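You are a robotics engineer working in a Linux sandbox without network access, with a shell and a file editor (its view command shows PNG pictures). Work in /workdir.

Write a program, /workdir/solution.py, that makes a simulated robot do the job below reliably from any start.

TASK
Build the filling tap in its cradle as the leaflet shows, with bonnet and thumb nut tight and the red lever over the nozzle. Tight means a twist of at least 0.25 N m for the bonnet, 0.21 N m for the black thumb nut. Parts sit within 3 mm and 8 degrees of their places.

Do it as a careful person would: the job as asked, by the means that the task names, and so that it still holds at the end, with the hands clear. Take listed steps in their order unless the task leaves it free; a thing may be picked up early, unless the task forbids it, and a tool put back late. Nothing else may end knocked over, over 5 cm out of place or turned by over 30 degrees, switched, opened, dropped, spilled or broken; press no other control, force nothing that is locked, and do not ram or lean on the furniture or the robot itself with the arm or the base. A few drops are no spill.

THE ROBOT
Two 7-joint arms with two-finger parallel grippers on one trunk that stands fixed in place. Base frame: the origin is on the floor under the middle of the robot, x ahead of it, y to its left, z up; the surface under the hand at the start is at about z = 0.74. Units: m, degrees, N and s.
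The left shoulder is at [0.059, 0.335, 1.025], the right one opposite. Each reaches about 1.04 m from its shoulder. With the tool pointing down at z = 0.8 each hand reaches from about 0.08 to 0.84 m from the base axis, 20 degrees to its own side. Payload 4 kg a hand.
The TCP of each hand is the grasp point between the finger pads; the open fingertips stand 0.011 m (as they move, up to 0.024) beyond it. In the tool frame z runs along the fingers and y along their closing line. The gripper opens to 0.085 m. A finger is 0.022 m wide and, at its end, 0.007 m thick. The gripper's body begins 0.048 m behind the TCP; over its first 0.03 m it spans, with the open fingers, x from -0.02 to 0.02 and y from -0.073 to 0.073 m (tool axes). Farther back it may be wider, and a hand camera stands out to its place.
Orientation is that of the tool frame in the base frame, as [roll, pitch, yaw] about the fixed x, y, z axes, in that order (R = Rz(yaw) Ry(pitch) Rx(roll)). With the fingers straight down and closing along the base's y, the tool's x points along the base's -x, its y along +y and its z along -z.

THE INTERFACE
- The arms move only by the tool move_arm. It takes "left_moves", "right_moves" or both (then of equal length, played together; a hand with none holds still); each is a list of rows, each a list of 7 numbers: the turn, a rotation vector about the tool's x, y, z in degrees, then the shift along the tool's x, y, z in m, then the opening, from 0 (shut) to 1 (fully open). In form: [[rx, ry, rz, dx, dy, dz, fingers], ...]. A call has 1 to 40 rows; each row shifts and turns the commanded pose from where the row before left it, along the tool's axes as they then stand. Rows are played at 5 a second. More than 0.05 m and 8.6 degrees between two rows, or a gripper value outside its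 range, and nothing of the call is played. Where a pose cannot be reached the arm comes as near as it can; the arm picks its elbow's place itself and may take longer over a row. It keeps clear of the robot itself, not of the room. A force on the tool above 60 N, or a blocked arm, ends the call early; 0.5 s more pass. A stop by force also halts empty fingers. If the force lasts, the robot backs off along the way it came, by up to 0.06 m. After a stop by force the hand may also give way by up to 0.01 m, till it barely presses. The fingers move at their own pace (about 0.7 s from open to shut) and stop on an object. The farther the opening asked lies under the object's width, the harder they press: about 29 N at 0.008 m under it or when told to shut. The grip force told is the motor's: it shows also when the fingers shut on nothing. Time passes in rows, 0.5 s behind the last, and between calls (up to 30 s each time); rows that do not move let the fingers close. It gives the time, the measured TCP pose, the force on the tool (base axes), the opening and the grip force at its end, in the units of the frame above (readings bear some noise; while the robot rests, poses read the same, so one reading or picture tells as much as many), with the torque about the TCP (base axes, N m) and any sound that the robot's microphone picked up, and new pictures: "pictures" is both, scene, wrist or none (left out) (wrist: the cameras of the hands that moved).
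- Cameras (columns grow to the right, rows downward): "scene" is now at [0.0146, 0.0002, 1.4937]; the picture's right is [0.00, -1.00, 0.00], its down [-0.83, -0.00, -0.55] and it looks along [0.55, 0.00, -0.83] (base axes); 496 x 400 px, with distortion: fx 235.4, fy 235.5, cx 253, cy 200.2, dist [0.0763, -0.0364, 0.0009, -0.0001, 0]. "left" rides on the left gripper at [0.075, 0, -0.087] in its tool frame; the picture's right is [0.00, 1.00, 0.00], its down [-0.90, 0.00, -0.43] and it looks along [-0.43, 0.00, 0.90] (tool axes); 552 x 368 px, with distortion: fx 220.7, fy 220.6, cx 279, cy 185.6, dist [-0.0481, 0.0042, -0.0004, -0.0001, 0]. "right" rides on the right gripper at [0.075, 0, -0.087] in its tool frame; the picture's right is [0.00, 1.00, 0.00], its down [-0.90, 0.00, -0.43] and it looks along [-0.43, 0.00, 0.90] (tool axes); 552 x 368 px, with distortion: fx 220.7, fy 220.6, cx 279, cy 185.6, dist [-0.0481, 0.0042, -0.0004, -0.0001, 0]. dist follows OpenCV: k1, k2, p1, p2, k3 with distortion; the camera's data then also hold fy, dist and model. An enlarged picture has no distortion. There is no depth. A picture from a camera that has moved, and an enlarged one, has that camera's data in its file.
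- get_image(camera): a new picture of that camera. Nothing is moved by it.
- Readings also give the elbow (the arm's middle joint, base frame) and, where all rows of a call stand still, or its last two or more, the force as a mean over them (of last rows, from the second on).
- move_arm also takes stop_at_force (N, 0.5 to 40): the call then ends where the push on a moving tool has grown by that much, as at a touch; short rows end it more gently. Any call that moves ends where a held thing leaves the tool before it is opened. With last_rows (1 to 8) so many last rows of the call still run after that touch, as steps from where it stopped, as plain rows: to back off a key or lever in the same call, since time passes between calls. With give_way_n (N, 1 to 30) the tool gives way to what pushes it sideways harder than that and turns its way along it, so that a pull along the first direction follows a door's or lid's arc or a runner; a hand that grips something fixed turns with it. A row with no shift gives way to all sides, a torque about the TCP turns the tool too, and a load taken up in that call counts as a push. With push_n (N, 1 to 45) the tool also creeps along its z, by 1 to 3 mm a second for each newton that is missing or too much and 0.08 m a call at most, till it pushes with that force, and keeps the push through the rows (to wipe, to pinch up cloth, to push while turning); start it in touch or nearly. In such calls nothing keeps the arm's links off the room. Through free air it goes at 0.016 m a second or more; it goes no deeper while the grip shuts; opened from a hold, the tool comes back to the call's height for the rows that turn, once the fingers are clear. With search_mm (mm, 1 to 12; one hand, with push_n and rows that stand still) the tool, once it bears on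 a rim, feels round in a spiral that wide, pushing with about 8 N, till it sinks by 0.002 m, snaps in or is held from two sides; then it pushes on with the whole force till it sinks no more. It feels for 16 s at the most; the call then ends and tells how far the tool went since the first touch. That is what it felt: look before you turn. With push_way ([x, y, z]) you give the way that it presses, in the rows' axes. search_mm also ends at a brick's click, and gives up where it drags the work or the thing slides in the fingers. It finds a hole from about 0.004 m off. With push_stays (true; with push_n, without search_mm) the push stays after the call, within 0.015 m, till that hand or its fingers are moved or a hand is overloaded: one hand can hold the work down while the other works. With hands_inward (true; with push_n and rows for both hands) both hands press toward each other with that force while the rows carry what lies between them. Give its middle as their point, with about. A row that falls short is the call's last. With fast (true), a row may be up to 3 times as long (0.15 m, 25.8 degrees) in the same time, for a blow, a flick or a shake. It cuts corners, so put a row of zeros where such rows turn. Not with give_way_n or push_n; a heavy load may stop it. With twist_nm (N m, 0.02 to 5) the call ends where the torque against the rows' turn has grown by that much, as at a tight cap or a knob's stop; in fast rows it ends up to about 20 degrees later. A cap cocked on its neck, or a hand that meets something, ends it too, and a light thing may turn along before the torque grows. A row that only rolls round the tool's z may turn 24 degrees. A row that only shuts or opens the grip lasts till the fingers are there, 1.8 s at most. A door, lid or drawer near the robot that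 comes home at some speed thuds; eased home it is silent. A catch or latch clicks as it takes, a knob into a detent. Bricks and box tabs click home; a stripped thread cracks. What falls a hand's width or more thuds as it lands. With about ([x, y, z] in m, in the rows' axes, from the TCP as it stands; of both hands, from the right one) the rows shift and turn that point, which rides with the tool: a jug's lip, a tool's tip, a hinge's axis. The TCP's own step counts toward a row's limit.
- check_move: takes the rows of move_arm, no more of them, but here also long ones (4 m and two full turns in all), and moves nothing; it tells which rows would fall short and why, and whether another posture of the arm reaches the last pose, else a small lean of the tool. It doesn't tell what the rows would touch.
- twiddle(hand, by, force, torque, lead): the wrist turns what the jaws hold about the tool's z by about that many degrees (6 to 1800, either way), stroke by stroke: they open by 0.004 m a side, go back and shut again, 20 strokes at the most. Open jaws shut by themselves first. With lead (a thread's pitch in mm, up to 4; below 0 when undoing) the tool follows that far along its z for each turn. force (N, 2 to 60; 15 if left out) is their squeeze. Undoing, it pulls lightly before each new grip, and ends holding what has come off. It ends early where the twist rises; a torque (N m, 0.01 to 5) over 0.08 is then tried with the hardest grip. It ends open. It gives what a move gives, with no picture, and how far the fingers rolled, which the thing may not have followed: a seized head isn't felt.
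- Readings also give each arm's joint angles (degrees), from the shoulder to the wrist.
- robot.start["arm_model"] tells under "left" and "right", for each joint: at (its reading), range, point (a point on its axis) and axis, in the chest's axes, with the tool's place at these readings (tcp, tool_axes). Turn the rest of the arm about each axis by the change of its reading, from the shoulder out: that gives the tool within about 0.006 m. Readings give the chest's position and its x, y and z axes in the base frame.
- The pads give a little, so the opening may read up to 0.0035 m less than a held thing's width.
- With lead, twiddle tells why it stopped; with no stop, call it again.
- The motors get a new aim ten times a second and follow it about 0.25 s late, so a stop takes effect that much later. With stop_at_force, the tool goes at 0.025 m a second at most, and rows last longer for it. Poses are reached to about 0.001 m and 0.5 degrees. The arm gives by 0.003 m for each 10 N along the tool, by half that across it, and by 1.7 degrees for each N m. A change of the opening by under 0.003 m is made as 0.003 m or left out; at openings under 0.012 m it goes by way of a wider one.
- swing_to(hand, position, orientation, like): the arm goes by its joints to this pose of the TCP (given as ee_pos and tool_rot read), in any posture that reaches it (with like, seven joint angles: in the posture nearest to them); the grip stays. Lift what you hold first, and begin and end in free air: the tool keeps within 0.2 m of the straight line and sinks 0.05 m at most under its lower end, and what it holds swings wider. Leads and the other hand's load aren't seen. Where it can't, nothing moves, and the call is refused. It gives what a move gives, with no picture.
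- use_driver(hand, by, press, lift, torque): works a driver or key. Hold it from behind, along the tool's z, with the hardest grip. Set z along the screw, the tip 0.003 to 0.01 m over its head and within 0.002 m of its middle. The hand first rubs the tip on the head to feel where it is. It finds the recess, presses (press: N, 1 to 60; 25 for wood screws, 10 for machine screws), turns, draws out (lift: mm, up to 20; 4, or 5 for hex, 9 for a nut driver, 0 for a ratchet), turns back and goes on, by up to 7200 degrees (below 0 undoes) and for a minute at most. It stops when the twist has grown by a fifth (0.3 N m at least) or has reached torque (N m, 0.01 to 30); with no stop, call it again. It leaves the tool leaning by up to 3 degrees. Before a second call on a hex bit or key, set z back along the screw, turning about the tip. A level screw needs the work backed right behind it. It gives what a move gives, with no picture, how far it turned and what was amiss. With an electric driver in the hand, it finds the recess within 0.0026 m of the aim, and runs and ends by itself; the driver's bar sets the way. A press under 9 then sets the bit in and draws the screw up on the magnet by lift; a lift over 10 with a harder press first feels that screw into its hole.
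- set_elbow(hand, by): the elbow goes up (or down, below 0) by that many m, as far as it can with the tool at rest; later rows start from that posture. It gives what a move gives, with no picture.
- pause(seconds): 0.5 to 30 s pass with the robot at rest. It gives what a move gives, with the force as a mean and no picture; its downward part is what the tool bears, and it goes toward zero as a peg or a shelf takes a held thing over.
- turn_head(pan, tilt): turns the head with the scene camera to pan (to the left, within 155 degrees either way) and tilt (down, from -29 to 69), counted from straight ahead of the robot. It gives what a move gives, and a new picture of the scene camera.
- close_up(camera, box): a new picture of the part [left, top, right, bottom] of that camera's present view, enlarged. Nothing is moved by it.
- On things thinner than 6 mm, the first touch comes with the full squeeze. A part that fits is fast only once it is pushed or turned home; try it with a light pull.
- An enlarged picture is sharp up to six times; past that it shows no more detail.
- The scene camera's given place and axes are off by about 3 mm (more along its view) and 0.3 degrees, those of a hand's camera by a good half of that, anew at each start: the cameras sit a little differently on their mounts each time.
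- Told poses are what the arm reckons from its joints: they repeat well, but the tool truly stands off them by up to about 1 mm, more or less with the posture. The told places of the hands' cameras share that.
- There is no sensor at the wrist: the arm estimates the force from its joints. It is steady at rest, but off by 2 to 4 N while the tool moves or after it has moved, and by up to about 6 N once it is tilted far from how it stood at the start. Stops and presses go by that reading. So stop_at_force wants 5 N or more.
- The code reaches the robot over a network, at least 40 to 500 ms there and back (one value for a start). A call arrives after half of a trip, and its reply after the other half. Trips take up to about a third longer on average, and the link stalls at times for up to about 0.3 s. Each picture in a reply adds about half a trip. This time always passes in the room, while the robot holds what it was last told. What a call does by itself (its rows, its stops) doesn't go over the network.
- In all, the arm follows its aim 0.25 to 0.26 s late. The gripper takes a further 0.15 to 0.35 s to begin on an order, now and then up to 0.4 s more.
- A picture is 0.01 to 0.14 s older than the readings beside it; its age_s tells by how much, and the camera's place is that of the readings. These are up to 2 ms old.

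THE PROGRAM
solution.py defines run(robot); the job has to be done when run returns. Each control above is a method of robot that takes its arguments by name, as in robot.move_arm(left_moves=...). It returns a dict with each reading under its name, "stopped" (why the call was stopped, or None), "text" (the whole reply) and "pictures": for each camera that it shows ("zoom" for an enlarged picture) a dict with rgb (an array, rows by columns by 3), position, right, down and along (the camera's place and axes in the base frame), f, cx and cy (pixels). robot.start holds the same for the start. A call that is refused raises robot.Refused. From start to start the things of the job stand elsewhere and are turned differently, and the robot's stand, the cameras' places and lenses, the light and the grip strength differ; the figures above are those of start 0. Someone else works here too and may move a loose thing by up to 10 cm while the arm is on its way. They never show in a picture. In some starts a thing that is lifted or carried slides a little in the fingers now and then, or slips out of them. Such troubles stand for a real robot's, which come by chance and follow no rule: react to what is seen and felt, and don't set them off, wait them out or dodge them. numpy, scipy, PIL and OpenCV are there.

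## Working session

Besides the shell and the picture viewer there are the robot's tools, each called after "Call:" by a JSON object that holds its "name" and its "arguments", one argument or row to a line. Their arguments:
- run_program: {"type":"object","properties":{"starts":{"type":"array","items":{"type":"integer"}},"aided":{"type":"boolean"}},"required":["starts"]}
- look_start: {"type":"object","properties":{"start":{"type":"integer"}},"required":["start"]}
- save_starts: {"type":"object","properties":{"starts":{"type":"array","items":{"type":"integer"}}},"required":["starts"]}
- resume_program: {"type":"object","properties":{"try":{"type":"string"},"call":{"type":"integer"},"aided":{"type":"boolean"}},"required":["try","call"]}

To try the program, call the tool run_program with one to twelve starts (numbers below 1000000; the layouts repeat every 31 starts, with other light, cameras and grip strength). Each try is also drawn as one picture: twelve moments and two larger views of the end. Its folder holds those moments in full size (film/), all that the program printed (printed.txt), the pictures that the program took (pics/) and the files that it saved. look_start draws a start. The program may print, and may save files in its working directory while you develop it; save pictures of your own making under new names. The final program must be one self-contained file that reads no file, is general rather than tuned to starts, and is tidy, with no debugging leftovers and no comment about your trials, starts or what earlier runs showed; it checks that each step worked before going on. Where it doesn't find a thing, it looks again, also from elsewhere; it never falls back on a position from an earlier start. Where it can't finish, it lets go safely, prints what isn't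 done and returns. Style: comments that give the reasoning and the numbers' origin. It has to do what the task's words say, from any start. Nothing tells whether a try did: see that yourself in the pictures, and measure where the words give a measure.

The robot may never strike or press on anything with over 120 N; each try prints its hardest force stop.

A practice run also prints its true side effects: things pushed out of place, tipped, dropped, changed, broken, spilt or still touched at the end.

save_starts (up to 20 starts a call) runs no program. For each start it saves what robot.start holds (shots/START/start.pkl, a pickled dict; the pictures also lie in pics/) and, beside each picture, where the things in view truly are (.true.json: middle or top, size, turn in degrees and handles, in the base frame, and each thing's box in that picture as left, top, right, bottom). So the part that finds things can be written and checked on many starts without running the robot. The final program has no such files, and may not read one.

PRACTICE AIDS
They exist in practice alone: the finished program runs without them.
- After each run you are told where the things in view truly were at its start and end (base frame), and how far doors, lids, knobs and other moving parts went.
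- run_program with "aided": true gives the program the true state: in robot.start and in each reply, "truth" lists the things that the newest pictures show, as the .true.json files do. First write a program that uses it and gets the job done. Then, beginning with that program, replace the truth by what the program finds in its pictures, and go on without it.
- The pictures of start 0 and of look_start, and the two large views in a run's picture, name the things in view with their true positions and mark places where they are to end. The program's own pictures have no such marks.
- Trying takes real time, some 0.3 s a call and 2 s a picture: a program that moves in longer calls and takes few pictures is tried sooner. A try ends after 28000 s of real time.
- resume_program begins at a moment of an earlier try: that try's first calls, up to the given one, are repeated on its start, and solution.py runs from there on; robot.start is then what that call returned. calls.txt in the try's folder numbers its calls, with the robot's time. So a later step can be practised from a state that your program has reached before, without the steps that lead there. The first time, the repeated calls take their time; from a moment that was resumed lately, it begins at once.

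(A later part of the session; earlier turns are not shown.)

```bash
cd /workdir; cat src/3_parts.py; cat dev/spy.py; cat dev/lg.sh
```

```text
# ---------------------------------------------------------------------------- the parts

DOWN = pose(roll=180)       # a hand with the fingers straight down and its camera on the +x side
PAD = 11.                   # half the width of a finger
LEANS = np.array([0, 3, 6, 10, 14, 18, 22, 26, -3, -6, -10, -14, -18, -22, -26])
STEEP = np.r_[25:70:5, -65:-20:5]       # leans that leave room for a quarter turn to the other side


def fingertip(gap):
    """How far the fingertips stand beyond the TCP. They swing on links 57 mm long, which gives
    the told 11 mm when open and 24 mm when shut."""
    return np.sqrt(57.05 ** 2 - (gap / 2 - 5) ** 2) - 32.8


def grips(point, width, spins, leans=LEANS):
    """Poses of a hand whose fingertips come down to a point and no lower, for every spin about the
    vertical and every lean about the closing line. The more they lean, the nearer their low corner
    is to the point, so that the pads still cover a flat part."""
    spin, lean = grid(spins, leans).T
    aside = np.clip(.3 * lean, -10, 10)
    rise = (PAD - abs(aside)) * abs(np.sin(np.radians(lean)))
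    return (pose(point[0], point[1], point[2] + rise, spin) @ DOWN
            @ pose(pitch=lean) @ pose(aside, 0, -fingertip(width)))


def ring(outside, bore, height, colour, chamfer=0.):
    edges = [circle(radius, z) for radius in (outside, bore + chamfer) for z in (0, height)]
    if chamfer:
        edges += [circle(bore, chamfer), circle(bore, height - chamfer)]
    return Shape(edges, [barrel(outside, 0, height)], [tube(outside, 0, height, bore)],
                 colour, [circle((outside + bore) / 2, .8 * height)])


def seat_shape():
    """It stands on its rim, with its axis along x and its middle at the origin."""
    upright = pose(pitch=90)
    tread = barrel(16, -1.8, 1.8)
    return Shape([circle(radius, z, upright) for radius in (15.3, 9.8) for z in (-2.55, 2.55)],
                 [np.c_[carry(upright, tread[:, :3]), carry(upright, tread[:, 3:])]],
                 [placed(tube(15.4, -2.55, 2.55, 9.8), upright)], "blue", [circle(13, 0, upright)])


def ball_shape():
    """The stem's ball, with its middle as the origin. It is bored and flattened along x."""
    face = sphere(17.1)
    return Shape([circle(9.6, side, pose(pitch=90)) for side in (-13.6, 13.6)], [face[abs(face[:, 0]) < 13.6]],
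                 [lambda points: np.maximum(norm(points, axis=-1) - 17.1, abs(points[..., 0]) - 13.6),
                  tube(6.05, 0, 60), tube(4.1, 0, 79.8)])


BALL = ball_shape()


def stem_shape():
    """Under the ball is a spigot; over it are the shaft, a square 8 mm across and the thread."""
    square = ([rectangle((-4, 4), (-4, 4), z, 1) for z in (60, 66.6)]
              + [stroke((x, y, 60), (x, y, 66.6), step=1) for x in (-4, 4) for y in (-4, 4)])
    return Shape([BALL.edges, circle(6.05, 60), circle(3, 80.8)] + square,
                 [BALL.faces, barrel(4.8, -20.2, -17), barrel(6.05, 16, 60), barrel(4.1, 68, 79.8)],
                 [BALL.solid, tube(4.8, -20.2, 0), block((-4, 4), (-4, 4), (60, 66.6))],
                 "steel", [circle(7, 3), stroke((0, 0, 60), (0, 0, 80), step=3)])


def bonnet_shape():
    """A round flange under a hexagon whose flats face along x."""
    corners = carry(pose(yaw=np.arange(30, 400, 60)), np.array([[25.45, 0, 0]]))[:, 0]
    walls = [block((10.55, 22.05), (-12.7, 12.7), (0, 25), yaw) for yaw in range(0, 360, 60)]
    return Shape([circle(30.05, 7.2), circle(10.55, 25), circle(6.45, 17),
                  stroke(*corners + [0, 0, 7.2]), stroke(*corners + [0, 0, 25])],
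                 [], walls + [tube(30, 0, 7.2, 6.45), tube(20, 0, 17, 6.45)], "steel", [circle(17, 25)])


def lever_shape():
    """The square hole is at the origin and the red sleeve along +x."""
    return Shape([rectangle((-11.9, 12), (-11, 11), 8), rectangle((-4.3, 4.3), (-4.3, 4.3), 8, 1),
                  rectangle((40.3, 121), (-8.1, 8.1), 8.5, 4),
                  stroke((12, 8, 6), (40, 8, 6)), stroke((12, -8, 6), (40, -8, 6))],
                 [], [block((-12, 12), (-11, 11), (0, 7.9)), block((12, 121), (-8, 8), (0, 5.9))],
                 "red", [stroke((45, 0, 8), (118, 0, 8), step=4)])


class Stance:
    """A way for a part to rest on a floor at z = 0, and the grips that take it from there."""

    def __init__(self, width, hold, rest=np.eye(4), period=0, spins=(0,), leans=LEANS, drop=0.):
        self.width = width      # the fingers' gap when they hold it
        self.rest = rest        # its pose
        self.period = period    # the turn about the vertical after which it looks the same, 0 if round
        self.play = 12 if period else 0     # how far a fit may turn it from a first guess
        self.drop = drop        # how high it is let go when it is stood up again, for the fingers' sake
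        # In the part's own frame: the hand's poses, with the fingertips down to the hold, and the
        # turns that make no difference to it.
        self.grips = inv(rest) @ grips(hold, width, spins, leans)
        self.turns = inv(rest) @ pose(yaw=np.arange(0, 360, period or 15)) @ rest

    def headings(self, shape):
        """Its poses for a search: half a step moves no edge by more than about 4 mm."""
        step = min(np.degrees(8 / norm(carry(self.rest, shape.points)[:, :2], axis=1).max()), 22.5)
        return pose(yaw=span(0, self.period, step)[:-1] if self.period else [0]) @ self.rest


def on_its_side(width, height):
    """A ring that lies on its round face. Turned upright, it hangs over the pads' other corner."""
    return Stance(width, (0, 0, 2), pose(-height / 2, 0, width / 2, pitch=90), 180, leans=STEEP, drop=12)


@dataclass(eq=False)
class Part:
    """A part and how it is handled. Its frame has z up as it stands in the finished tap."""
    name: str
    shape: Shape
    home: np.ndarray        # its place in the finished tap, in the casting's frame
    upright: Stance
    fallen: Stance = None
    drop: float = 0.        # how far above its home it is let go
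    rolls: tuple = (0,)     # turns about its x that make no difference
    straddle: float = 14.   # the gap at which the fingertips can press on its top
    lean: float = 4.        # how far it may lean in the tap before the rest is on
    sure: float = CLUTTER   # the score that tells it from the bare tap, whose steel has many round edges
    rack: tuple = (np.inf, np.inf)      # where the board has a raised rest for it
    lead: float = 0.        # its thread's pitch
    tight: float = 0.       # the twist that it needs, in N m
    pace: float = 0.        # how far it is turned in a row
    where: np.ndarray = None    # its pose as last seen; None while it is lost or in a hand
    last: np.ndarray = None     # the point where it was last known to be
    built: bool = False

    def __post_init__(self):
        self.stance = self.upright
        self.foot = self.upright.rest[2, 3]
        self.top = self.shape.points[:, 2].max()
        self.hint = None, self.upright, CLUTTER     # while it is lost: the likeliest pose, its stance and score
        self.doubts = []                            # the stances and points where it only seemed to be
        self.ways = (self.upright.turns[:, None] @ pose(roll=self.rolls)).reshape(-1, 4, 4)     # to put it in

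    def points(self, where):
        return carry(where, self.shape.points)

    def lose(self):
        self.last, self.where, self.hint = self.where[:3, 3], None, (None, self.upright, CLUTTER)

    def doubt(self):
        self.lose()
        self.doubts.append((self.stance, self.last))


def make_parts():
    """The parts in the leaflet's order."""
    nut = Shape([circle(14.25, z) for z in (0, 13)] + [circle(4.3, z) for z in (0, 13)], [],
                [tube(14.2, 0, 13, 4.3)], "black", [circle(9, 13)])
    return [
        # A seat is let go with the fingertips just over the rim; a third of it is in its slot by then.
        *[Part("blue seat ring", seat_shape(), pose(side * 16.55, 0, 27),
               Stance(5.2, (0, 0, 21), pose(z=16), 180, (90,)),
               Stance(32, (0, 0, .3), pose(z=2.55, pitch=90), leans=STEEP, drop=7),
               drop=26.3, rolls=range(-24, 25, 6), straddle=0, lean=20) for side in (-1, 1)],
        # Held by its square, the stem lines up with the pads, and so its bore with the pipe.
        # Fallen, it lies on its ball and its end.
        Part("ball stem", stem_shape(), pose(z=25.2), Stance(8, (0, 0, 82.2), pose(z=20.2), 180, (0, 90)),
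             Stance(12.1, (41, 0, 1), pose(z=17.1, pitch=99.3) @ pose(yaw=90), 360, (0, 180), STEEP),
             straddle=0, sure=.45),
        # The soft gasket only stays round when it is held by its wall, and only stays in the fingers
        # when they reach past it. The inner finger's links meet the stem's end 24 mm before it is down.
        Part("red gasket", ring(30.05, 24.05, 4, "red"), pose(z=46.5),
             Stance(8.4, (0, 26, -2.5), spins=(0, 180), drop=3), drop=24, straddle=40, rack=(-189.5, 75)),
        # Its twist grows by 0.1 N m a degree once it is down, so it is turned slowly.
        Part("bonnet", bonnet_shape(), pose(z=50.3), Stance(44.1, (0, 0, 13), period=60, spins=(30,)),
             drop=5.7, straddle=26, sure=.42, lead=2, tight=.25, pace=3),
        Part("yellow packing", ring(9.85, 6.6, 10, "yellow", .8), pose(z=67.3),
             Stance(19.7, (0, 0, 3)), on_its_side(19.7, 10), drop=6),
        Part("brown collar", ring(12.75, 6.55, 7, "brown", .8), pose(z=77),
             Stance(25.5, (0, 0, 1.2)), on_its_side(25.5, 7), drop=.5),
        # It goes on 2 degrees off the nozzle's line, away from the stop pin, which it would only just
        # clear. Its own weight tips it by 9 degrees, and the washer with it, till the nut is down.
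        Part("red lever", lever_shape(), pose(z=85.2, yaw=2), Stance(22, (0, 0, 1.2), period=360, spins=(0, 180)),
             lean=12, rack=(102.5, -100)),
        Part("washer", ring(10.85, 4.45, 3, "steel"), pose(z=92.7), Stance(21.7, (0, 0, .3)),
             drop=4, lean=14, sure=.37, rack=(40.5, -100)),
        Part("black thumb nut", nut, pose(z=95.5), Stance(30, (0, 0, 3)), on_its_side(30, 13),
             drop=8.2, lean=8, lead=1.25, tight=.21, pace=10)]


RIM = 57.4          # the height of the bowl's rim
STEM_TOP = 106.     # the height of the stem's end, once it is in
BOARD = ((-254.5, 285.5), (-150, 130))
TABLE, RACK = -10., 8.      # the heights of the table and of the rests on the board
SLOTS = ((-209.5, -94.5), (-154.5, -94.5))      # the seats' racks
RESTS = block((25, 230), (-115, -85), (0, RACK))      # where those of the washer and the lever stand


def casting_shape():
    """The bowl's rim gives the casting's place; the two hexagons on its pipe and the outer walls
    of the two slots for the seats give its heading."""
    edges = [circle(34.65, RIM), circle(31.95, RIM)]
    for side in (-1, 1):
        section = [(-17.2, 37.1), (0, 47), (17.2, 37.1)]
        edges += [stroke((side * 38, y, z), (side * 60, y, z)) for y, z in section]
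        edges += [stroke(*[(side * x, y, z) for y, z in section]) for x in (38, 60)]
        edges += [stroke((side * 19.9, -16, 46), (side * 19.9, 16, 46))]
    return Shape(edges, [], [tube(34.6, 0, RIM, 32)])


CASTING = casting_shape()
STEM_END = Shape([circle(2.95, STEM_TOP), circle(4, STEM_TOP - 1.4)], [barrel(4, 97, STEM_TOP - 1.4)],
                 [tube(2.95, 0, STEM_TOP), tube(4, 0, STEM_TOP - 1.4)])
SLOT = Shape([rectangle((-3.1, 3.1), (-16.2, 16.2), 10.5), rectangle((-7.8, 7.8), (-20, 20), 10.5)],
             [], [block((-7.8, 7.8), (-20, 20), (0, 10))])
BOARD_EDGE = Shape([rectangle(*BOARD, 0, step=6)], [], [block(*BOARD, (TABLE, -1))])


def ground(points):
    return np.minimum(block(*BOARD, (TABLE, 0))(points), points[..., 2] - TABLE)


def walls(points):
    """The room's corner, on the left and at the back."""
    return np.minimum(points[..., 0] + 620, 385 - points[..., 1])


def leaflet(points):
    """It leans back from just behind the board."""
    x, y, z = np.moveaxis(points, -1, 0)
    return np.maximum((152 + .45 * z - y) / 1.1, abs(x - 40) - 220)


# What stands fixed, in the site's frame.
BOWL = bounded(union([tube(34.6, 0, RIM, 30.5), tube(31, 0, 46, 26)]
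                     + [block((side * 20, side * 27), (-17, 17), (0, 46)) for side in (-1, 1)]), (0, 0), 35)
FIXTURES = [
    bounded(union([block((side * 33, end), (-14, 14), (0, 41)) for side, end in ((-1, -83), (1, 116))]     # pipe
                  + [block((side * 33, side * 60), (-17, 17), (0, 37)) for side in (-1, 1)]               # hexagons
                  + [block((side * 37, side * 59), (-28, 28), (0, 32)) for side in (-1, 1)]), (16, 0), 101),  # cradle
    bounded(tube(3, 0, 92.7, at=(54, -12.3)), (54, -12.3), 3),                                 # stop pin
    bounded(union([block((-197 + side * 14, -197 + side * 17.5), (-36, 6), (0, 32)) for side in (-1, 1)]
                  + [block((-214, -180), (-15 + side * 17, -15 + side * 21), (0, 32)) for side in (-1, 1)]),
            (-197, -15), 28),                                                                  # stem's holder
    bounded(union([placed(SLOT.solid, pose(*slot)) for slot in SLOTS]), (-182, -94), 45),      # seats' racks
    bounded(union([block((-225, -154), (y - 2.5, y + 2.5), (0, RACK - .5)) for y in (56, 94)]),
            (-189.5, 75), 45),                                                                 # gasket's rails
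    leaflet, walls]


import pickle, time, traceback, os
from PIL import Image, ImageDraw
np.set_printoptions(precision=2,suppress=True,linewidth=220)
class D: pass
D.f=None;D.truth={};D.calls=0;D.clock=0;D.job=None;D.depth=0;D.looks=[];D.n=0;D.t0=time.time();D.last=None;D.states={};D.tag=''
STATE=None;STOP=None;ENTRY=None
def log(*a):
    if D.f is None: D.f=open('dev_log.txt','w')
    print('%4d %6.1f %5.0f'%(D.calls,D.clock,time.time()-D.t0),' '*D.depth,*a,file=D.f,flush=True)
def six(w):
    if w is None: return None
    e=Rotation.from_matrix(w[:3,:3]).as_euler('ZYX',degrees=True);return np.r_[w[:3,3],e]
def rel(w): return None if w is None else six(w if D.job.site is None else inv(D.job.site)@w)
class Spy:
    def __init__(s,r): s.r=r;s.note(r.start)
    def note(s,rep):
        D.clock=rep.get('clock',D.clock);k=0;D.last=rep
        for t in rep.get('truth',[]) or []:
            n=t['name']
            if n=='seat ring': n+=str(k);k+=1
            D.truth[n]=dict(t,at=D.calls)
    def __getattr__(s,n):
        a=getattr(s.r,n)
        if not callable(a) or n=='Refused': return a
        def f(**k):
            rep=a(**k);D.calls+=1;s.note(rep)
            t=rep['text'];extra=t.split('clock')[0].strip()[:260].replace('\n',' ')
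            snd=[l for l in t.split('\n') if 'sound' in l.lower() or 'heard' in l.lower()]
            if n!='close_up':
                side=k.get('hand') or ('left' if 'left_moves' in k else 'right');A=[x for x in D.job.arms if x.side==side][0]
                ro,pi,ya=rep[side+'_tool_rot'];P=pose(*1000*np.array(rep[side+'_ee_pos']),ya,pi,ro)
                if D.job.casting is not None: P=inv(D.job.casting)@pose(*A.error)@P
                log('.',n,side[0],len(k.get(side+'_moves',[])),{x:k[x] for x in k if x in('stop_at_force','push_n','twist_nm','search_mm','by','torque')},
                    'tcp',P[:3,3],'h %.1f lean %.1f'%(yaw_of(P),180-tilt_of(P)),'gap %.1f'%(1000*rep[side+'_finger_gap']),'F',np.array(rep[side+'_force']),'Mz %.2f'%rep[side+'_moment'][2],
                    'J',np.array(rep[side+'_joint angles']).round().astype(int),'STOP '+str(rep['stopped'])[:110].replace('stopped in ','').replace('the force on the tool','F').replace('the commanded pose is now the measured one','') if rep['stopped'] else '',extra if not rep['stopped'] else '',*snd)
            return rep
        return f
def truths(*names):
    c=D.truth.get('valve casting')
    if not c: return
    C=pose(*1000*np.array(c['centre'][:2]),750,c['yaw'])@pose(x=-16.5)
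    for n,t in D.truth.items():
        if 'yaw' in t and t['at']>=D.calls-3 and any(x in n for x in names):
            log('  TRUE',n,(inv(C)@[*1000*np.array(t['centre']),1])[:3],'yaw',wrap(t['yaw']-c['yaw']),'tilt',t['tilt'],'z',1000*np.array(t['foot_top_z'])-750,'cast',c['yaw'])
def snapshot(j):
    return dict(site=j.site,err=j.scene_error,active=j.active and j.active.side,casting=j.casting,parts=[(p.where,p.built,p.stance is p.fallen) for p in j.parts],
        arms=[dict(error=a.error,camera_error=a.camera_error,held=a.held,opening=a.opening,load=a.load and j.parts.index(a.load),pose=a.pose,gap=a.gap) for a in j.arms],
        lens=j.lens and {k:v for k,v in j.lens.items() if k!='rgb'})
def restore(j,s):
    j.site=s['site'];j.scene_error=s['err'];j.lens=dict(s['lens'],rgb=np.zeros((400,496,3)))
    j.active={a.side:a for a in j.arms}.get(s['active'])
    j.casting=s['casting']
    for p,(w,b,f) in zip(j.parts,s['parts']): p.where,p.built,p.stance=w,b,p.fallen if f else p.upright
    for a,d in zip(j.arms,s['arms']):
        a.pose=a.aim=pose(*d['error'])@a.pose;a.error,a.camera_error,a.held,a.opening=d['error'],d['camera_error'],d['held'],d['opening'];a.load=None if d['load'] is None else j.parts[d['load']]
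def shape_name(sh):
    for p in D.job.parts:
        if p.shape is sh: return p.name
    return {id(CASTING):'CASTING',id(BALL):'BALL',id(SLOT):'SLOT',id(BOARD_EDGE):'BOARD'}.get(id(sh),'other')
def overlay(v,sh,w,txt):
    im=Image.fromarray(v.rgb.astype(np.uint8));d=ImageDraw.Draw(im);e=v.outline(sh,w)
    if len(e):
        for p,s in zip(v.pixels(carry(w,e[:,:3])),v.agreement(e,w[None],1.5)[0]): d.ellipse([p[0]-.7,p[1]-.7,p[0]+.7,p[1]+.7],fill=(0,255,255) if s>.3 else (255,0,255))
    d.text((3,15),txt,fill=(255,255,0));return im
_fit=fit
def fit(views,shape,guess,spread,frame=None):
    w,s=_fit(views,shape,guess,spread,frame)
    if D.tag!='search':
        D.n+=1;n=shape_name(shape);log('fit#%d'%D.n,n,'%.2f'%s,rel(w),'spread',spread,'pics',[v.index for v in views])
        for k,v in enumerate(views): overlay(v,shape,w,'%s %s %.2f'%(D.tag,n,s)).save('f%03d_%d_%s.jpg'%(D.n,k,D.tag),quality=80)
    return w,s
_init=View.__init__
def init(self,picture,*a,**k):
    _init(self,picture,*a,**k);self.index=len(D.looks)
    D.looks.append(dict(pic=dict(picture,rgb=cv2.imencode('.png',picture['rgb'])[1]),state=snapshot(D.job),tag=D.tag,call=D.calls,truth=D.last.get('truth')))
View.__init__=init
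def trace(cls,name):
    fn=cls.__dict__.get(name)
    if fn is None: return
    static=isinstance(fn,staticmethod);fn=fn.__func__ if static else fn
    def show(x):
        if isinstance(x,Part): return x.name
        if isinstance(x,Arm): return x.side
        if isinstance(x,np.ndarray): return str(rel(x)) if x.shape==(4,4) else '%s'%(x if x.size<7 else x.shape,)
        if isinstance(x,(list,tuple)): return '['+', '.join(show(y) for y in x[:5])+']'
        return '%.2f'%x if isinstance(x,float) else str(x)[:30]
    def g(*a,**k):
        args=a if static else a[1:]
        if name in('fit_part','screw','insert','set_lever','settle'):
            D.states[D.calls]=(name,show(args),snapshot(D.job));pickle.dump(D.states,open('states.pkl','wb'))
            if STOP and name=='fit_part' and D.job.parts.index(args[0])>=STOP: raise SystemExit
        lost=[p for p in D.job.loose() if p.where is None];t0=time.process_time()
        if name not in('plan','search','survey'): log('>',name,show([x for x in args if not callable(x) and not isinstance(x,Place)]))
        D.depth+=1;old,D.tag=D.tag,name
        try: r=fn(*a,**k)
        except Trouble as e: D.depth-=1;D.tag=old;log('TROUBLE',name,e);raise
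        D.depth-=1;D.tag=old
        if r is not None and name!='fetch': log('<',name,six(r) if name=='look_at_tap' else show([r[0],r[1][:2],time.process_time()-t0] if name=='plan' else r))
        if name=='search' and lost: log('  found %.0fs'%(time.process_time()-t0),*['%s %s%s;'%(p.name.split()[-1],None if p.where is None else rel(p.where)[:4].round().astype(int),' FALLEN'*(p.stance is p.fallen)) for p in lost])
        if name=='calibrate': log('  casting',six(D.job.casting),'camera',args[0].camera_error,'error',args[0].error,'scene',D.job.scene_error)
        if name=='check_hold': log('  held',six(args[0].held))
        if name in('look_at_tap','inspect','check_hold'):
            p=args[0].load if name=='check_hold' else args[0];truths(p.name.split()[-1] if 'seat' not in p.name else 'seat',*(['ball'] if name=='look_at_tap' else []),*(['red lever'] if p.lead else []))
        return r
    setattr(cls,name,staticmethod(g) if static else g)
for n in 'find_board calibrate search survey inspect fetch bring check_hold insert look_at_tap screw line_up fit_part plan set_lever press set_aside put_down make_room settle'.split(): trace(Job,n)
_jinit=Job.__init__
def jinit(self,robot):
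    D.job=self;_jinit(self,robot)
Job.__init__=jinit
_run=run
def run(robot):
    R=Spy(robot)
    try:
        if STATE is None: _run(R)
        else:
            import base64
            st,mounts,call=pickle.loads(base64.b64decode(STATE));D.calls=call
            rep=robot.start
            if 'arm_model' not in rep: rep['arm_model']=mounts['model']
            rep.setdefault('pictures',{})
            for s in('left','right'): rep['pictures'][s]=dict(mounts[s]['lens'],rgb=np.zeros((368,552,3)))
            j=Job(R)
            for a in j.arms: a.mount=mounts[a.side]['mount']
            restore(j,st);ENTRY(j)
    except SystemExit: pass
    except Exception:
        log(traceback.format_exc());print(traceback.format_exc()[-500:])
    j=D.job
    mounts={a.side:dict(mount=a.mount,lens={k:v for k,v in a.lens.items() if k!='rgb'}) for a in j.arms};mounts['model']=robot.start.get('arm_model')
    D.states[D.calls]=('end','',snapshot(j));D.states['mounts']=mounts;pickle.dump(D.states,open('states.pkl','wb'))
    pickle.dump(D.looks,open('looks.pkl','wb'));log('END');print('calls',D.calls,'sim',D.clock,'real %.0f'%(time.time()-D.t0),'built',sum(p.built for p in j.parts))
#!/bin/bash
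# lg.sh run_dir from_call to_call [width]
awk -v a=$2 -v b=$3 '$1+0>=a && $1+0<=b && $2 ~ /^[0-9.]+$/' /workdir/runs/$1/dev_log.txt | sed -E "s/^ *([0-9]+) +[0-9.]+ +[0-9]+ +/\1 /; s/ +/ /g; s/\. move_arm //; s/\{\} //; s/\{'stop_at_force': 10.0\}/feel/; s/ spread \([^)]*\)//; s/ pics \[[^]]*\]//; s/ J \[[^]]*\]//; s/\((left|right) hand\): //; s/\[ /[/g; s/ \]/]/g" | cut -c1-${4:-170}
```

```bash
cd /workdir; ls runs | tail -12; grep -n "TROUBLE" runs/031_start46/dev_log.txt | head; grep -n "TROUBLE" runs/031_start36/dev_log.txt | head;  grep -n "TROUBLE" runs/031_start34/dev_log.txt | head; grep -n "TROUBLE" runs/031_start38/dev_log.txt | head -20
```

```text
030_start37
030_start38
030_start39
030_start46
031_start32
031_start33
031_start34
031_start35
031_start36
031_start38
031_start41
031_start46
118:  73  173.8   236    TROUBLE look_at_tap it is not in the tap
119:  73  173.8   236   TROUBLE settle it is not in the tap
120:  73  173.8   236  TROUBLE fit_part it is not in the tap
155: 111  245.9   294  TROUBLE fit_part it is not to be seen
155:  99  247.8   453   TROUBLE insert it does not go in
156:  99  247.8   453  TROUBLE fit_part it does not go in
60:  39  114.3   173    TROUBLE bring it slipped out of the fingers
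61:  39  114.3   173   TROUBLE insert it slipped out of the fingers
62:  39  114.3   173  TROUBLE fit_part it slipped out of the fingers
86:  52  137.7   196   TROUBLE fetch the fingers closed to 0 mm, not to 5 mm
87:  52  137.7   196  TROUBLE fit_part the fingers closed to 0 mm, not to 5 mm
112:  64  165.8   223     TROUBLE fetch the fingers closed to 0 mm, not to 32 mm
113:  64  165.8   223    TROUBLE set_aside the fingers closed to 0 mm, not to 32 mm
114:  64  165.8   223   TROUBLE make_room the fingers closed to 0 mm, not to 32 mm
115:  64  165.8   223  TROUBLE fit_part the fingers closed to 0 mm, not to 32 mm
147:  79  203.4   266      TROUBLE plan no hand can get at it
57:  39  112.8   177    TROUBLE bring it slipped out of the fingers
58:  39  112.8   177   TROUBLE insert it slipped out of the fingers
59:  39  112.8   177  TROUBLE fit_part it slipped out of the fingers
122:  73  169.5   247    TROUBLE bring it slipped out of the fingers
123:  73  169.5   247   TROUBLE insert it slipped out of the fingers
124:  73  169.5   247  TROUBLE fit_part it slipped out of the fingers
417: 266  629.3  1012    TROUBLE bring it slipped out of the fingers
418: 266  629.3  1012   TROUBLE insert it slipped out of the fingers
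419: 266  629.3  1012  TROUBLE fit_part it slipped out of the fingers
508: 327  744.6  1277   TROUBLE insert it does not go in
509: 327  744.6  1277  TROUBLE fit_part it does not go in
605: 392  871.8  1636   TROUBLE insert it does not go in
606: 392  871.8  1636  TROUBLE fit_part it does not go in
701: 457  994.6  2028   TROUBLE insert it does not go in
702: 457  994.6  2028  TROUBLE fit_part it does not go in
796: 521 1121.3  2419   TROUBLE insert it does not go in
797: 521 1121.3  2419  TROUBLE fit_part it does not go in
801: 523 1124.9  2429  TROUBLE put_down it slipped out of the fingers
890: 582 1233.6  2801   TROUBLE insert it does not go in
891: 582 1233.6  2801  TROUBLE fit_part it does not go in
```

```bash
cd /workdir; dev/lg.sh 031_start46 50 125 190
```

```text
50 l 13 tcp [-27.35 9.09 148.07] h -44.9 lean 3.6 gap 60.0 F [0.5 0.7 1.2] Mz -0.21 
51 fit#20 blue seat ring 0.44 [-17.03 0.79 27.89 -0.15 0.04 -1.3]
51 fit#21 blue seat ring 0.36 [-18.04 -2.51 15.01 -8.58 11.14 -5.29]
51 < look_at_tap [-17.06 0.76 27.89 -0.12 0.04 -1.3]
51 > fit_part [blue seat ring]
51 > fetch [blue seat ring]
51 < plan [right, [[-155.26 -93.74 45.2 88.11 0. 180.], [16.57 0.01 82.5 89.97 0. -180.]], 0.09]
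52 l 21 tcp [-505.99 -319.83 280.67] h 104.9 lean 0.3 gap 60.0 F [0.1 0.9 0.7] Mz -0.18 
52 > inspect [blue seat ring, right, -40.12]
53 r 15 tcp [-141.42 -98.72 147.13] h 163.3 lean 0.2 gap 12.9 F [-0.3 -1.2 -1.8] Mz -0.08 
55 r 11 tcp [-155.64 -108.9 148.13] h 88.1 lean 0.2 gap 12.9 F [0. -1.4 -0.9] Mz -0.08 
56 fit#22 blue seat ring 0.69 [-154.87 -93.87 16. 0.15 0. 0.]
56 fit#23 blue seat ring 0.69 [-154.87 -93.87 16. 0.15 0. 0.]
56 fit#24 blue seat ring 0.73 [-154.88 -93.79 16.65 0.14 -0.22 -6.09]
57 fit#25 ball stem 0.39 [-253.46 -111.96 20.2 34.71 0. 0.]
57 fit#26 yellow packing 0.76 [-112.88 -42.59 0. 0. 0. 0.]
57 fit#27 brown collar 0.72 [-19.88 -99.38 0. 0. 0. 0.]
57 < plan [right, [[-154.87 -93.87 45.2 90.15 0. 180.], [16.57 0.01 82.5 89.97 0. -180.]], 0.08]
58 r 2 tcp [-154.52 -94.5 147.83] h 90.1 lean 0.3 gap 12.9 F [0.1 -1.1 -1.3] Mz 0.00 
59 r 22 feel tcp [-154.82 -94.3 43.93] h 90.1 lean 0.3 gap 12.9 F [0.3 -0.7 0.2] Mz 0.02 
60 r 2 tcp [-154.92 -94.3 44.03] h 90.1 lean 0.3 gap 4.8 F [-0.1 -0.8 0.4] Mz 0.00 
60 > insert [right]
60 > bring [right]
60 < plan [right, [[16.57 -0.26 105.43 89.97 0. -180.], [16.57 -0.26 81.33 89.97 0. -180.]], 0.02]
61 r 10 tcp [-154.82 -94.2 167.43] h 90.1 lean 0.4 gap 4.8 F [-0.6 -0.7 -0.6] Mz 0.02 
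62 r 6 tcp [16.9 -25.28 166.63] h 90.1 lean 0.2 gap 4.8 F [1. -0.7 -2.2] Mz -0.07 
62 > check_hold [right]
63 fit#28 blue seat ring 0.58 [16.22 -25.62 137.6 0.07 0. -0.2]
63 fit#29 blue seat ring 0.75 [15.95 -25.53 137.77 -1.51 -0.21 4.88]
63 held [-0.16 -0.96 28.86 91.59 0.21 -174.92]
64 fit#30 CASTING 0.71 [0.28 -0. 0. 0.05 0. 0.]
64 < plan [right, [[17.88 -0.26 106.25 91.64 -0.93 -179.82], [17.88 -0.26 82.15 91.64 -0.93 -179.82]], 0.02]
65 r 2 tcp [17.38 -0.18 167.53] h 91.5 lean 0.8 gap 4.8 F [-0.5 -1.5 -0.6] Mz -0.09 
66 r 14 feel tcp [17.38 -0.38 106.53] h 91.5 lean 0.8 gap 4.8 F [0.1 -1.6 -1.2] Mz -0.04 
66 < bring [17.88 -0.26 82.15 91.64 -0.93 -179.82]
67 r 6 feel tcp [17.18 -0.68 82.23] h 91.5 lean 0.8 gap 4.8 F [-0.3 -1.1 -1.2] Mz -0.10 
68 r 2 tcp [17.18 -0.48 82.63] h 91.5 lean 0.8 gap 14.0 F [-0.4 -1.5 -0.9] Mz -0.09 
68 > settle [blue seat ring]
68 > look_at_tap [blue seat ring]
69 r 6 tcp [17.38 -0.78 148.23] h 91.5 lean 0.8 gap 14.0 F [0.4 -1.9 -1.1] Mz -0.06 
70 r 7 tcp [27.65 -10.52 147.13] h 134.9 lean 0.2 gap 60.0 F [0.5 -1. -0.1] Mz 0.01 
72 r 13 tcp [27.51 10.58 147.53] h -135.2 lean 0.2 gap 60.0 F [-0.2 0. -1.2] Mz -0.07 
73 fit#31 blue seat ring 0.44 [17.61 0.74 27.82 1.31 -2. 2.]
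73 fit#32 blue seat ring 0.51 [15.12 0.5 20.81 0.06 -9.84 1.74]
73 TROUBLE look_at_tap it is not in the tap
73 TROUBLE settle it is not in the tap
73 TROUBLE fit_part it is not in the tap
73 > fit_part [blue seat ring]
74 r 16 tcp [20.34 -14.09 190.53] h 110.8 lean 0.2 gap 84.9 F [-0.5 -1.2 -1.1] Mz -0.09 
75 found 0s ring None;
76 r 13 tcp [334.79 -321.87 280.23] h 74.7 lean 0.2 gap 84.9 F [-0.1 0.2 -0.5] Mz 0.04 
79 found 1s ring None;
83 found 1s ring None;
84 r 14 tcp [4.78 63.76 189.33] h 109.7 lean 2.9 gap 84.9 F [-0.1 0. 0.3] Mz -0.14 
85 found 0s ring None;
86 r 14 tcp [335.39 -322.17 279.93] h 75.2 lean 0.1 gap 84.9 F [0.8 -1. -1.4] Mz -0.01 
87 l 13 tcp [-175.47 16.61 189.57] h 68.5 lean 0.1 gap 84.9 F [0.6 0.1 2.8] Mz 0.05 
88 found 0s ring None;
89 l 13 tcp [-505.11 -318.97 280.27] h 104.7 lean 0.1 gap 84.9 F [-0.1 -0.2 -0.2] Mz -0.12 
90 r 11 tcp [191.43 15.38 189.53] h 95.1 lean 0.1 gap 84.9 F [0.5 0.2 -1.2] Mz 0.11 
91 found 0s ring None;
92 r 7 tcp [6.13 -113.45 190.23] h 115.9 lean 0.1 gap 84.9 F [0.4 -0.8 -0.2] Mz 0.04 
93 found 0s ring None;
94 r 11 tcp [334.39 -322.36 280.13] h 74.7 lean 0.3 gap 84.9 F [0.3 -1.4 0.5] Mz 0.00 
95 l 9 tcp [-303.82 -95.19 189.27] h 77.5 lean 0.1 gap 84.9 F [-0.2 -0.2 -1.2] Mz -0.07 
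96 found 0s ring None;
97 l 9 tcp [-504.91 -318.97 280.77] h 104.8 lean 0.1 gap 84.9 F [2.5 -1. 0.5] Mz -0.10 
98 r 8 tcp [326.79 -94.44 189.33] h 80.5 lean 0.2 gap 84.9 F [0.9 -0.4 -0.2] Mz 0.01 
99 found 0s ring None;
100 r 8 tcp [334.89 -322.07 280.53] h 75.0 lean 0.2 gap 84.9 F [0.3 -1.1 -0.8] Mz 0.01 
101 l 11 tcp [-140.37 -242.1 189.47] h 52.4 lean 0.2 gap 84.9 F [-0.2 0.4 0.2] Mz -0.10 
102 found 0s ring None;
103 l 11 tcp [-504.81 -318.87 279.57] h 104.7 lean 0.1 gap 84.9 F [-0.2 0.8 -0.7] Mz -0.02 
104 r 7 tcp [162.33 -244.83 189.13] h 102.8 lean 0.4 gap 84.9 F [1.1 -0.5 -0.9] Mz 0.06 
105 found 0s ring None;
106 r 7 tcp [335.09 -321.97 280.83] h 74.4 lean 0.2 gap 84.9 F [-0.1 -0.3 -1.2] Mz 0.00 
107 l 13 tcp [-303.22 64.7 190.37] h 80.5 lean 0.2 gap 84.9 F [-0.3 1.1 0.5] Mz -0.19 
108 found 0s ring None;
109 l 13 tcp [-506.11 -319.87 280.37] h 104.6 lean 0.2 gap 84.9 F [-0.5 -0.1 -1.9] Mz -0.05 
110 r 11 tcp [326.98 64.66 189.43] h 82.9 lean 0.1 gap 84.9 F [0.3 -0.1 -0.1] Mz 0.07 
111 found 0s ring None;
111 TROUBLE fit_part it is not to be seen
111 > fit_part [blue seat ring]
111 > settle [blue seat ring]
111 > look_at_tap [blue seat ring]
112 r 9 tcp [26.55 -11.01 146.93] h 135.0 lean 0.3 gap 60.0 F [0.5 -0.6 0.3] Mz -0.09 
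114 r 13 tcp [27.22 10.99 147.03] h -134.8 lean 0.2 gap 60.0 F [0.3 -1.1 -1.9] Mz -0.03 
115 fit#33 blue seat ring 0.42 [17.85 0.79 27.28 1.35 -2. 1.95]
115 fit#34 blue seat ring 0.34 [20.81 3.37 18.59 4.77 -10.58 2.28]
115 < look_at_tap [17.58 0.77 27.28 1.31 -2. 1.95]
115 > fit_part [ball stem]
115 > fetch [ball stem]
115 < plan [right, [[-253.46 -111.96 106.44 124.71 0. 180.], [0.28 -0. 111.44 90.05 0. -180.]], 0.01]
115 > inspect [ball stem, right, -10.80]
116 r 9 tcp [-239.75 -106.69 147.83] h -160.3 lean 0.2 gap 15.6 F [1.4 -1.7 -1.2] Mz 0.00 
118 r 11 tcp [-245. -123.97 147.63] h 124.4 lean 0.2 gap 15.6 F [0.2 -1.8 -1.] Mz -0.02 
119 fit#35 ball stem 0.50 [-253.14 -111.47 20.2 31.2 0. 0.]
119 fit#36 ball stem 0.47 [-253.15 -111.45 20.2 47.9 0. 0.]
119 fit#37 ball stem 0.45 [-253.16 -111.47 20.2 80.75 0. 0.]
119 fit#38 ball stem 0.50 [-253.15 -111.47 20.2 114.2 0. 0.]
119 fit#39 ball stem 0.50 [-253.13 -111.46 20.2 28.23 0. 0.]
119 fit#40 ball stem 0.56 [-253.16 -111.33 21.31 30.19 -0.12 0.11]
119 fit#41 BALL 0.25 [-253.26 -110.1 17.8 28.23 0. 0.]
119 fit#42 BALL 0.49 [-253.15 -111.46 22.29 118.23 0. 0.]
120 fit#43 yellow packing 0.71 [-112.81 -42.24 0. 0. 0. 0.]
120 fit#44 brown collar 0.72 [-20.09 -99.05 0. 0. 0. 0.]
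120 fit#45 washer 0.40 [40.14 -98.92 8. 0. 0. 0.]
120 < plan [right, [[-253.13 -111.46 106.44 118.23 0. 180.], [0.28 -0. 111.44 -179.95 0. 180.]], 0.01]
121 r 2 tcp [-253.56 -110.95 147.53] h 118.1 lean 0.2 gap 15.6 F [-0.1 -1.7 -0.2] Mz -0.04 
122 r 10 feel tcp [-253.46 -110.95 106.93] h 118.1 lean 0.2 gap 15.6 F [0.9 0.4 -0.6] Mz -0.07 
123 r 2 tcp [-253.86 -111.05 107.43] h 118.2 lean 0.2 gap 8.0 F [1.1 -0.8 0.4] Mz -0.16 
123 > insert [right]
123 > bring [right]
123 < plan [right, [[-0.07 -0. 168.83 -179.95 0. 180.], [-0.07 -0. 112.43 -179.95 0. 180.]], 0.00]
124 r 10 tcp [-253.37 -112.05 230.13] h 118.2 lean 3.4 gap 8.0 F [1. -0.5 -2.9] Mz -0.07 
125 r 10 tcp [25.38 0.09 230.63] h 179.9 lean 0.1 gap 8.0 F [-0.8 -1.4 -3.] Mz -0.10 
125 > check_hold [right]
```

```bash
cd /workdir; dev/lg.sh 031_start36 68 125 190
```

```text
68 r 12 {'push_n': 10} tcp [15.74 11.67 87.33] h 89.3 lean 3.0 gap 4.7 F [-3.7 -2.8 9.4] Mz -0.08 
69 r 2 tcp [15.84 11.47 87.03] h 89.3 lean 3.1 gap 4.7 F [0.7 -0.9 0.5] Mz -0.02 
70 r 3 feel tcp [15.54 11.07 86.83] h 89.3 lean 3.2 gap 4.7 F [1.1 -0.9 -1.4] Mz 0.00 STOP row 3 F changed by as much as was asked; the commanded pose now l 
71 r 12 {'push_n': 10} tcp [15.04 11.27 86.73] h 89.5 lean 3.2 gap 4.7 F [-2.9 -3.1 10.5] Mz -0.10 
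72 r 2 tcp [15.14 12.17 87.53] h 89.5 lean 3.1 gap 4.7 F [2.4 -1.1 0.2] Mz -0.08 
73 r 4 feel tcp [15.44 11.97 87.03] h 89.0 lean 3.6 gap 4.7 F [1.2 -0.5 0.8] Mz -0.04 STOP row 4 F changed by as much as was asked; the commanded pose now l 
74 r 3 {'push_n': 10, 'search_mm': 3} tcp [15.07 6.07 75.03] h 89.3 lean 4.1 gap 4.7 F [0.6 -0.6 1.7] Mz -0.17 STOP row 3 it sank and bears again, or is held from two sides; the commanded po
74 > bring [right]
74 < plan [right, [[16.4 -6.98 103.35 -90.82 -8.66 -179.8], [16.4 -6.98 79.25 -90.82 -8.66 -179.8]], 0.05]
75 r 7 tcp [15.56 6.37 162.53] h 89.3 lean 4.1 gap 4.7 F [1.9 -1.2 0.2] Mz -0.18 
76 r 24 tcp [17.02 16.98 164.13] h -90.8 lean 5.5 gap 4.7 F [3.3 -1.6 0.6] Mz -0.15 
76 > check_hold [right]
77 fit#30 blue seat ring 0.67 [17.25 24.38 139.7 179.89 -1.45 -9.38]
77 fit#31 blue seat ring 0.69 [17.3 32.51 144.73 -179.93 -2.05 -8.12]
77 held [-9.78 -0.4 23.63 89.2 0.08 165.33]
78 fit#32 CASTING 0.70 [-0.53 0.49 0. 0.08 0. 0.]
78 < plan [right, [[15.46 -5.59 102.23 -90.72 -8.66 -179.8], [15.46 -5.59 78.13 -90.72 -8.66 -179.8]], 0.05]
79 r 2 tcp [16.19 -6.09 162.93] h -90.9 lean 8.9 gap 4.7 F [2. 0.3 0.9] Mz 0.07 
80 r 14 feel tcp [16.09 -6.2 101.73] h -90.9 lean 8.8 gap 4.7 F [2.7 -0.5 -1.1] Mz -0.22 
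80 < bring [15.46 -5.59 78.13 -90.72 -8.66 -179.8]
81 r 6 feel tcp [16.69 -3.29 86.43] h -91.0 lean 8.5 gap 4.7 F [1.6 -0.6 0.1] Mz -0.13 STOP row 6 F changed by as much as was asked; the commanded pose now l 
82 r 3 feel tcp [16.69 -3.29 86.23] h -91.2 lean 8.1 gap 4.7 F [2. -1.3 -0.1] Mz -0.17 STOP row 3 F changed by as much as was asked; the commanded pose now l 
83 r 12 {'push_n': 10} tcp [16.58 0.71 75.03] h -91.3 lean 7.6 gap 4.7 F [6.2 0. 9.4] Mz -0.14 
84 r 2 tcp [16.78 0.21 75.13] h -91.4 lean 7.5 gap 4.7 F [8.5 1. -0.4] Mz -0.12 
84 > bring [right]
84 < plan [right, [[15.46 -5.59 102.23 -90.72 -8.66 -179.8], [15.46 -5.59 78.13 -90.72 -8.66 -179.8]], 0.05]
85 r 7 tcp [16.28 -2.39 162.13] h -91.3 lean 8.1 gap 4.7 F [2.2 -1.6 -2.1] Mz -0.16 
86 r 2 tcp [17.23 17.51 164.63] h -90.6 lean 5.5 gap 4.7 F [2.7 -0.2 -0.7] Mz -0.09 
86 > check_hold [right]
87 fit#33 blue seat ring 0.66 [17.05 26.6 141.08 -179.8 -1.35 -9.28]
87 fit#34 blue seat ring 0.73 [17.08 27.7 147.13 179.98 -2.09 -12.03]
87 held [-11.28 -0.67 16.5 89.35 0.83 162.58]
88 fit#35 CASTING 0.71 [0.1 -0.87 0. 0.05 0. 0.]
88 < plan [right, [[17.67 12.23 92.49 89.4 6.58 -179.24], [17.67 12.23 68.39 89.4 6.58 -179.24]], 0.05]
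89 r 24 tcp [16.92 13.58 153.83] h 89.6 lean 6.5 gap 4.7 F [1. 1.7 -0.4] Mz -0.07 
90 r 14 feel tcp [17.52 12.18 91.03] h 89.7 lean 6.6 gap 4.7 F [3.6 -1.3 0.1] Mz -0.02 
90 < bring [17.67 12.23 68.39 89.4 6.58 -179.24]
91 r 6 feel tcp [16.42 12.38 86.83] h 89.2 lean 6.7 gap 4.7 F [1.1 -0.2 1.6] Mz -0.06 STOP row 4 F changed by as much as was asked; the commanded pose now l 
92 r 5 feel tcp [16.82 12.28 86.93] h 89.4 lean 6.7 gap 4.7 F [1.9 -0.1 0.5] Mz 0.00 STOP row 3 F changed by as much as was asked; the commanded pose now l 
93 r 12 {'push_n': 10} tcp [16.52 12.08 86.33] h 89.2 lean 6.8 gap 4.7 F [-3.9 -0.8 9.6] Mz -0.05 
94 r 2 tcp [17.22 11.98 86.53] h 89.2 lean 7.0 gap 4.7 F [-0.3 0.3 -0.3] Mz 0.00 
95 r 5 feel tcp [16.92 11.68 85.53] h 89.3 lean 6.7 gap 4.7 F [-0.6 0.1 0.6] Mz -0.15 STOP row 3 F changed by as much as was asked; the commanded pose now l 
96 r 12 {'push_n': 10} tcp [16.92 11.48 85.13] h 89.5 lean 6.4 gap 4.7 F [-5.5 -0.1 9.7] Mz -0.10 
97 r 2 tcp [17.12 11.48 85.03] h 89.6 lean 6.7 gap 4.7 F [-1.8 0.7 -0.2] Mz -0.08 
98 r 5 feel tcp [17.22 11.68 85.03] h 89.7 lean 6.8 gap 4.7 F [-1.7 0.8 -0.7] Mz -0.11 STOP row 3 F changed by as much as was asked; the commanded pose now l 
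99 r 3 {'push_n': 10, 'search_mm': 3} tcp [17.03 7.98 76.23] h 89.1 lean 5.6 gap 4.7 F [2.5 -0.4 1.5] Mz -0.11 STOP row 3 it sank and bears again, or is held from two sides; the commanded po
99 TROUBLE insert it does not go in
99 TROUBLE fit_part it does not go in
99 > put_down [right]
100 r 7 tcp [17.03 7.68 155.23] h 89.1 lean 5.8 gap 4.7 F [2.1 -1. -0.7] Mz 0.03 
101 r 6 tcp [182.65 3.38 154.03] h 104.1 lean 5.8 gap 4.7 F [3. 0. -0.9] Mz -0.08 
102 r 27 feel tcp [182.04 4.07 46.13] h 104.1 lean 5.8 gap 4.7 F [2.9 -1.1 -1.5] Mz -0.27 STOP row 25 F changed by as much as was asked; the commanded pose now 
103 r 5 feel tcp [182.05 3.87 46.13] h 104.2 lean 5.8 gap 4.7 F [2.2 -1.9 -1.6] Mz -0.16 STOP row 3 F changed by as much as was asked; the commanded pose now l 
104 r 2 tcp [182.05 3.87 46.03] h 104.2 lean 5.8 gap 16.8 F [2.3 -1.8 -2.] Mz -0.16 
104 > fit_part [blue seat ring]
105 r 8 tcp [182.55 3.48 148.33] h 104.2 lean 5.4 gap 16.8 F [3.5 -1.1 -2.3] Mz -0.23 
106 r 3 tcp [187.43 -24.41 189.23] h 100.6 lean 0.0 gap 85.3 F [2.7 -0.5 -0.4] Mz -0.07 
107 found 0s ring [185 -6 16 13];
107 > fetch [blue seat ring]
107 < plan [right, [[185.13 -6.27 45.2 103.43 0. 180.], [16.65 -0.86 82.5 90.05 0. -180.]], 0.07]
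107 > inspect [blue seat ring, right, 2.85]
108 r 11 tcp [171.99 -12.66 147.23] h 28.3 lean 0.0 gap 13.2 F [1.6 -0.9 -0.9] Mz -0.07 
110 r 11 tcp [189.02 -19.8 147.53] h 103.5 lean 0.2 gap 13.2 F [3.5 -1.2 1.5] Mz 0.02 
111 fit#36 blue seat ring 0.60 [185.05 -6.49 16. 14.11 0. 0.]
111 fit#37 blue seat ring 0.60 [185.05 -6.49 16. 14.11 0. 0.]
111 fit#38 blue seat ring 0.77 [185.06 -6.12 17.72 14.17 -0.32 3.81]
112 fit#39 brown collar 0.67 [17.06 -131.26 0. 0. 0. 0.]
112 fit#40 red lever 0.80 [103.17 -99.44 8. 0.09 0. 0.]
112 fit#41 washer 0.68 [39.74 -99.88 8. 0. 0. 0.]
112 < plan [right, [[185.05 -6.49 45.2 104.11 0. 180.], [16.65 -0.86 82.5 90.05 0. -180.]], 0.08]
113 r 2 tcp [185.38 -6.42 146.53] h 103.9 lean 0.1 gap 13.2 F [2.7 -2.2 -0.2] Mz 0.00 
114 r 22 feel tcp [185.27 -6.02 46.03] h 103.9 lean 0.1 gap 13.2 F [0.6 -0.9 -0.9] Mz 0.00 
115 r 2 tcp [185.27 -5.92 46.33] h 104.4 lean 0.2 gap 4.7 F [0.4 -0.7 -0.5] Mz 0.00 
115 > insert [right]
115 > bring [right]
115 < plan [right, [[16.65 -0.95 107.73 90.05 0. -180.], [16.65 -0.95 83.63 90.05 0. -180.]], 0.01]
116 r 10 tcp [185.17 -6.02 169.43] h 104.4 lean 0.1 gap 4.7 F [2.4 0.2 -2.3] Mz -0.07 
117 r 6 tcp [16.53 -25.12 169.03] h 90.1 lean 0.1 gap 4.7 F [0. -1. -0.3] Mz -0.10 
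117 > check_hold [right]
118 fit#42 blue seat ring 0.58 [17.44 -26.81 137.7 0.13 0.1 0.]
118 fit#43 blue seat ring 0.76 [17.35 -26.54 138.06 0.4 0.93 -11.]
118 held [-0.56 0.75 30.97 89.73 -0.83 169.]
119 fit#44 CASTING 0.73 [1.13 0.48 0. -0.05 0. 0.]
119 < plan [right, [[16.49 1.57 108.34 89.67 1. 179.17], [16.49 1.57 84.24 89.67 1. 179.17]], 0.01]
120 r 2 tcp [15.41 0.66 170.73] h 89.7 lean 1.2 gap 4.7 F [3. -0.4 -0.2] Mz -0.06 
121 r 14 feel tcp [14.71 0.85 107.43] h 89.7 lean 1.4 gap 4.7 F [0.8 -1.7 0.9] Mz -0.22 
121 < bring [16.49 1.57 84.24 89.67 1. 179.17]
122 r 6 feel tcp [15.41 1.26 83.33] h 89.7 lean 1.4 gap 4.7 F [2.2 -1.6 1.3] Mz 0.15 
123 r 2 tcp [15.31 1.26 83.63] h 89.7 lean 1.4 gap 14.0 F [2.1 -1.4 1.2] Mz 0.15 
123 > settle [blue seat ring]
123 > look_at_tap [blue seat ring]
124 r 6 tcp [15.11 1.45 147.53] h 89.8 lean 1.3 gap 14.0 F [3.5 -0.1 -2.6] Mz -0.18 
125 r 7 tcp [27.16 -10.19 147.13] h 135.2 lean 0.4 gap 60.0 F [2.4 0.8 -1.] Mz -0.04 
```

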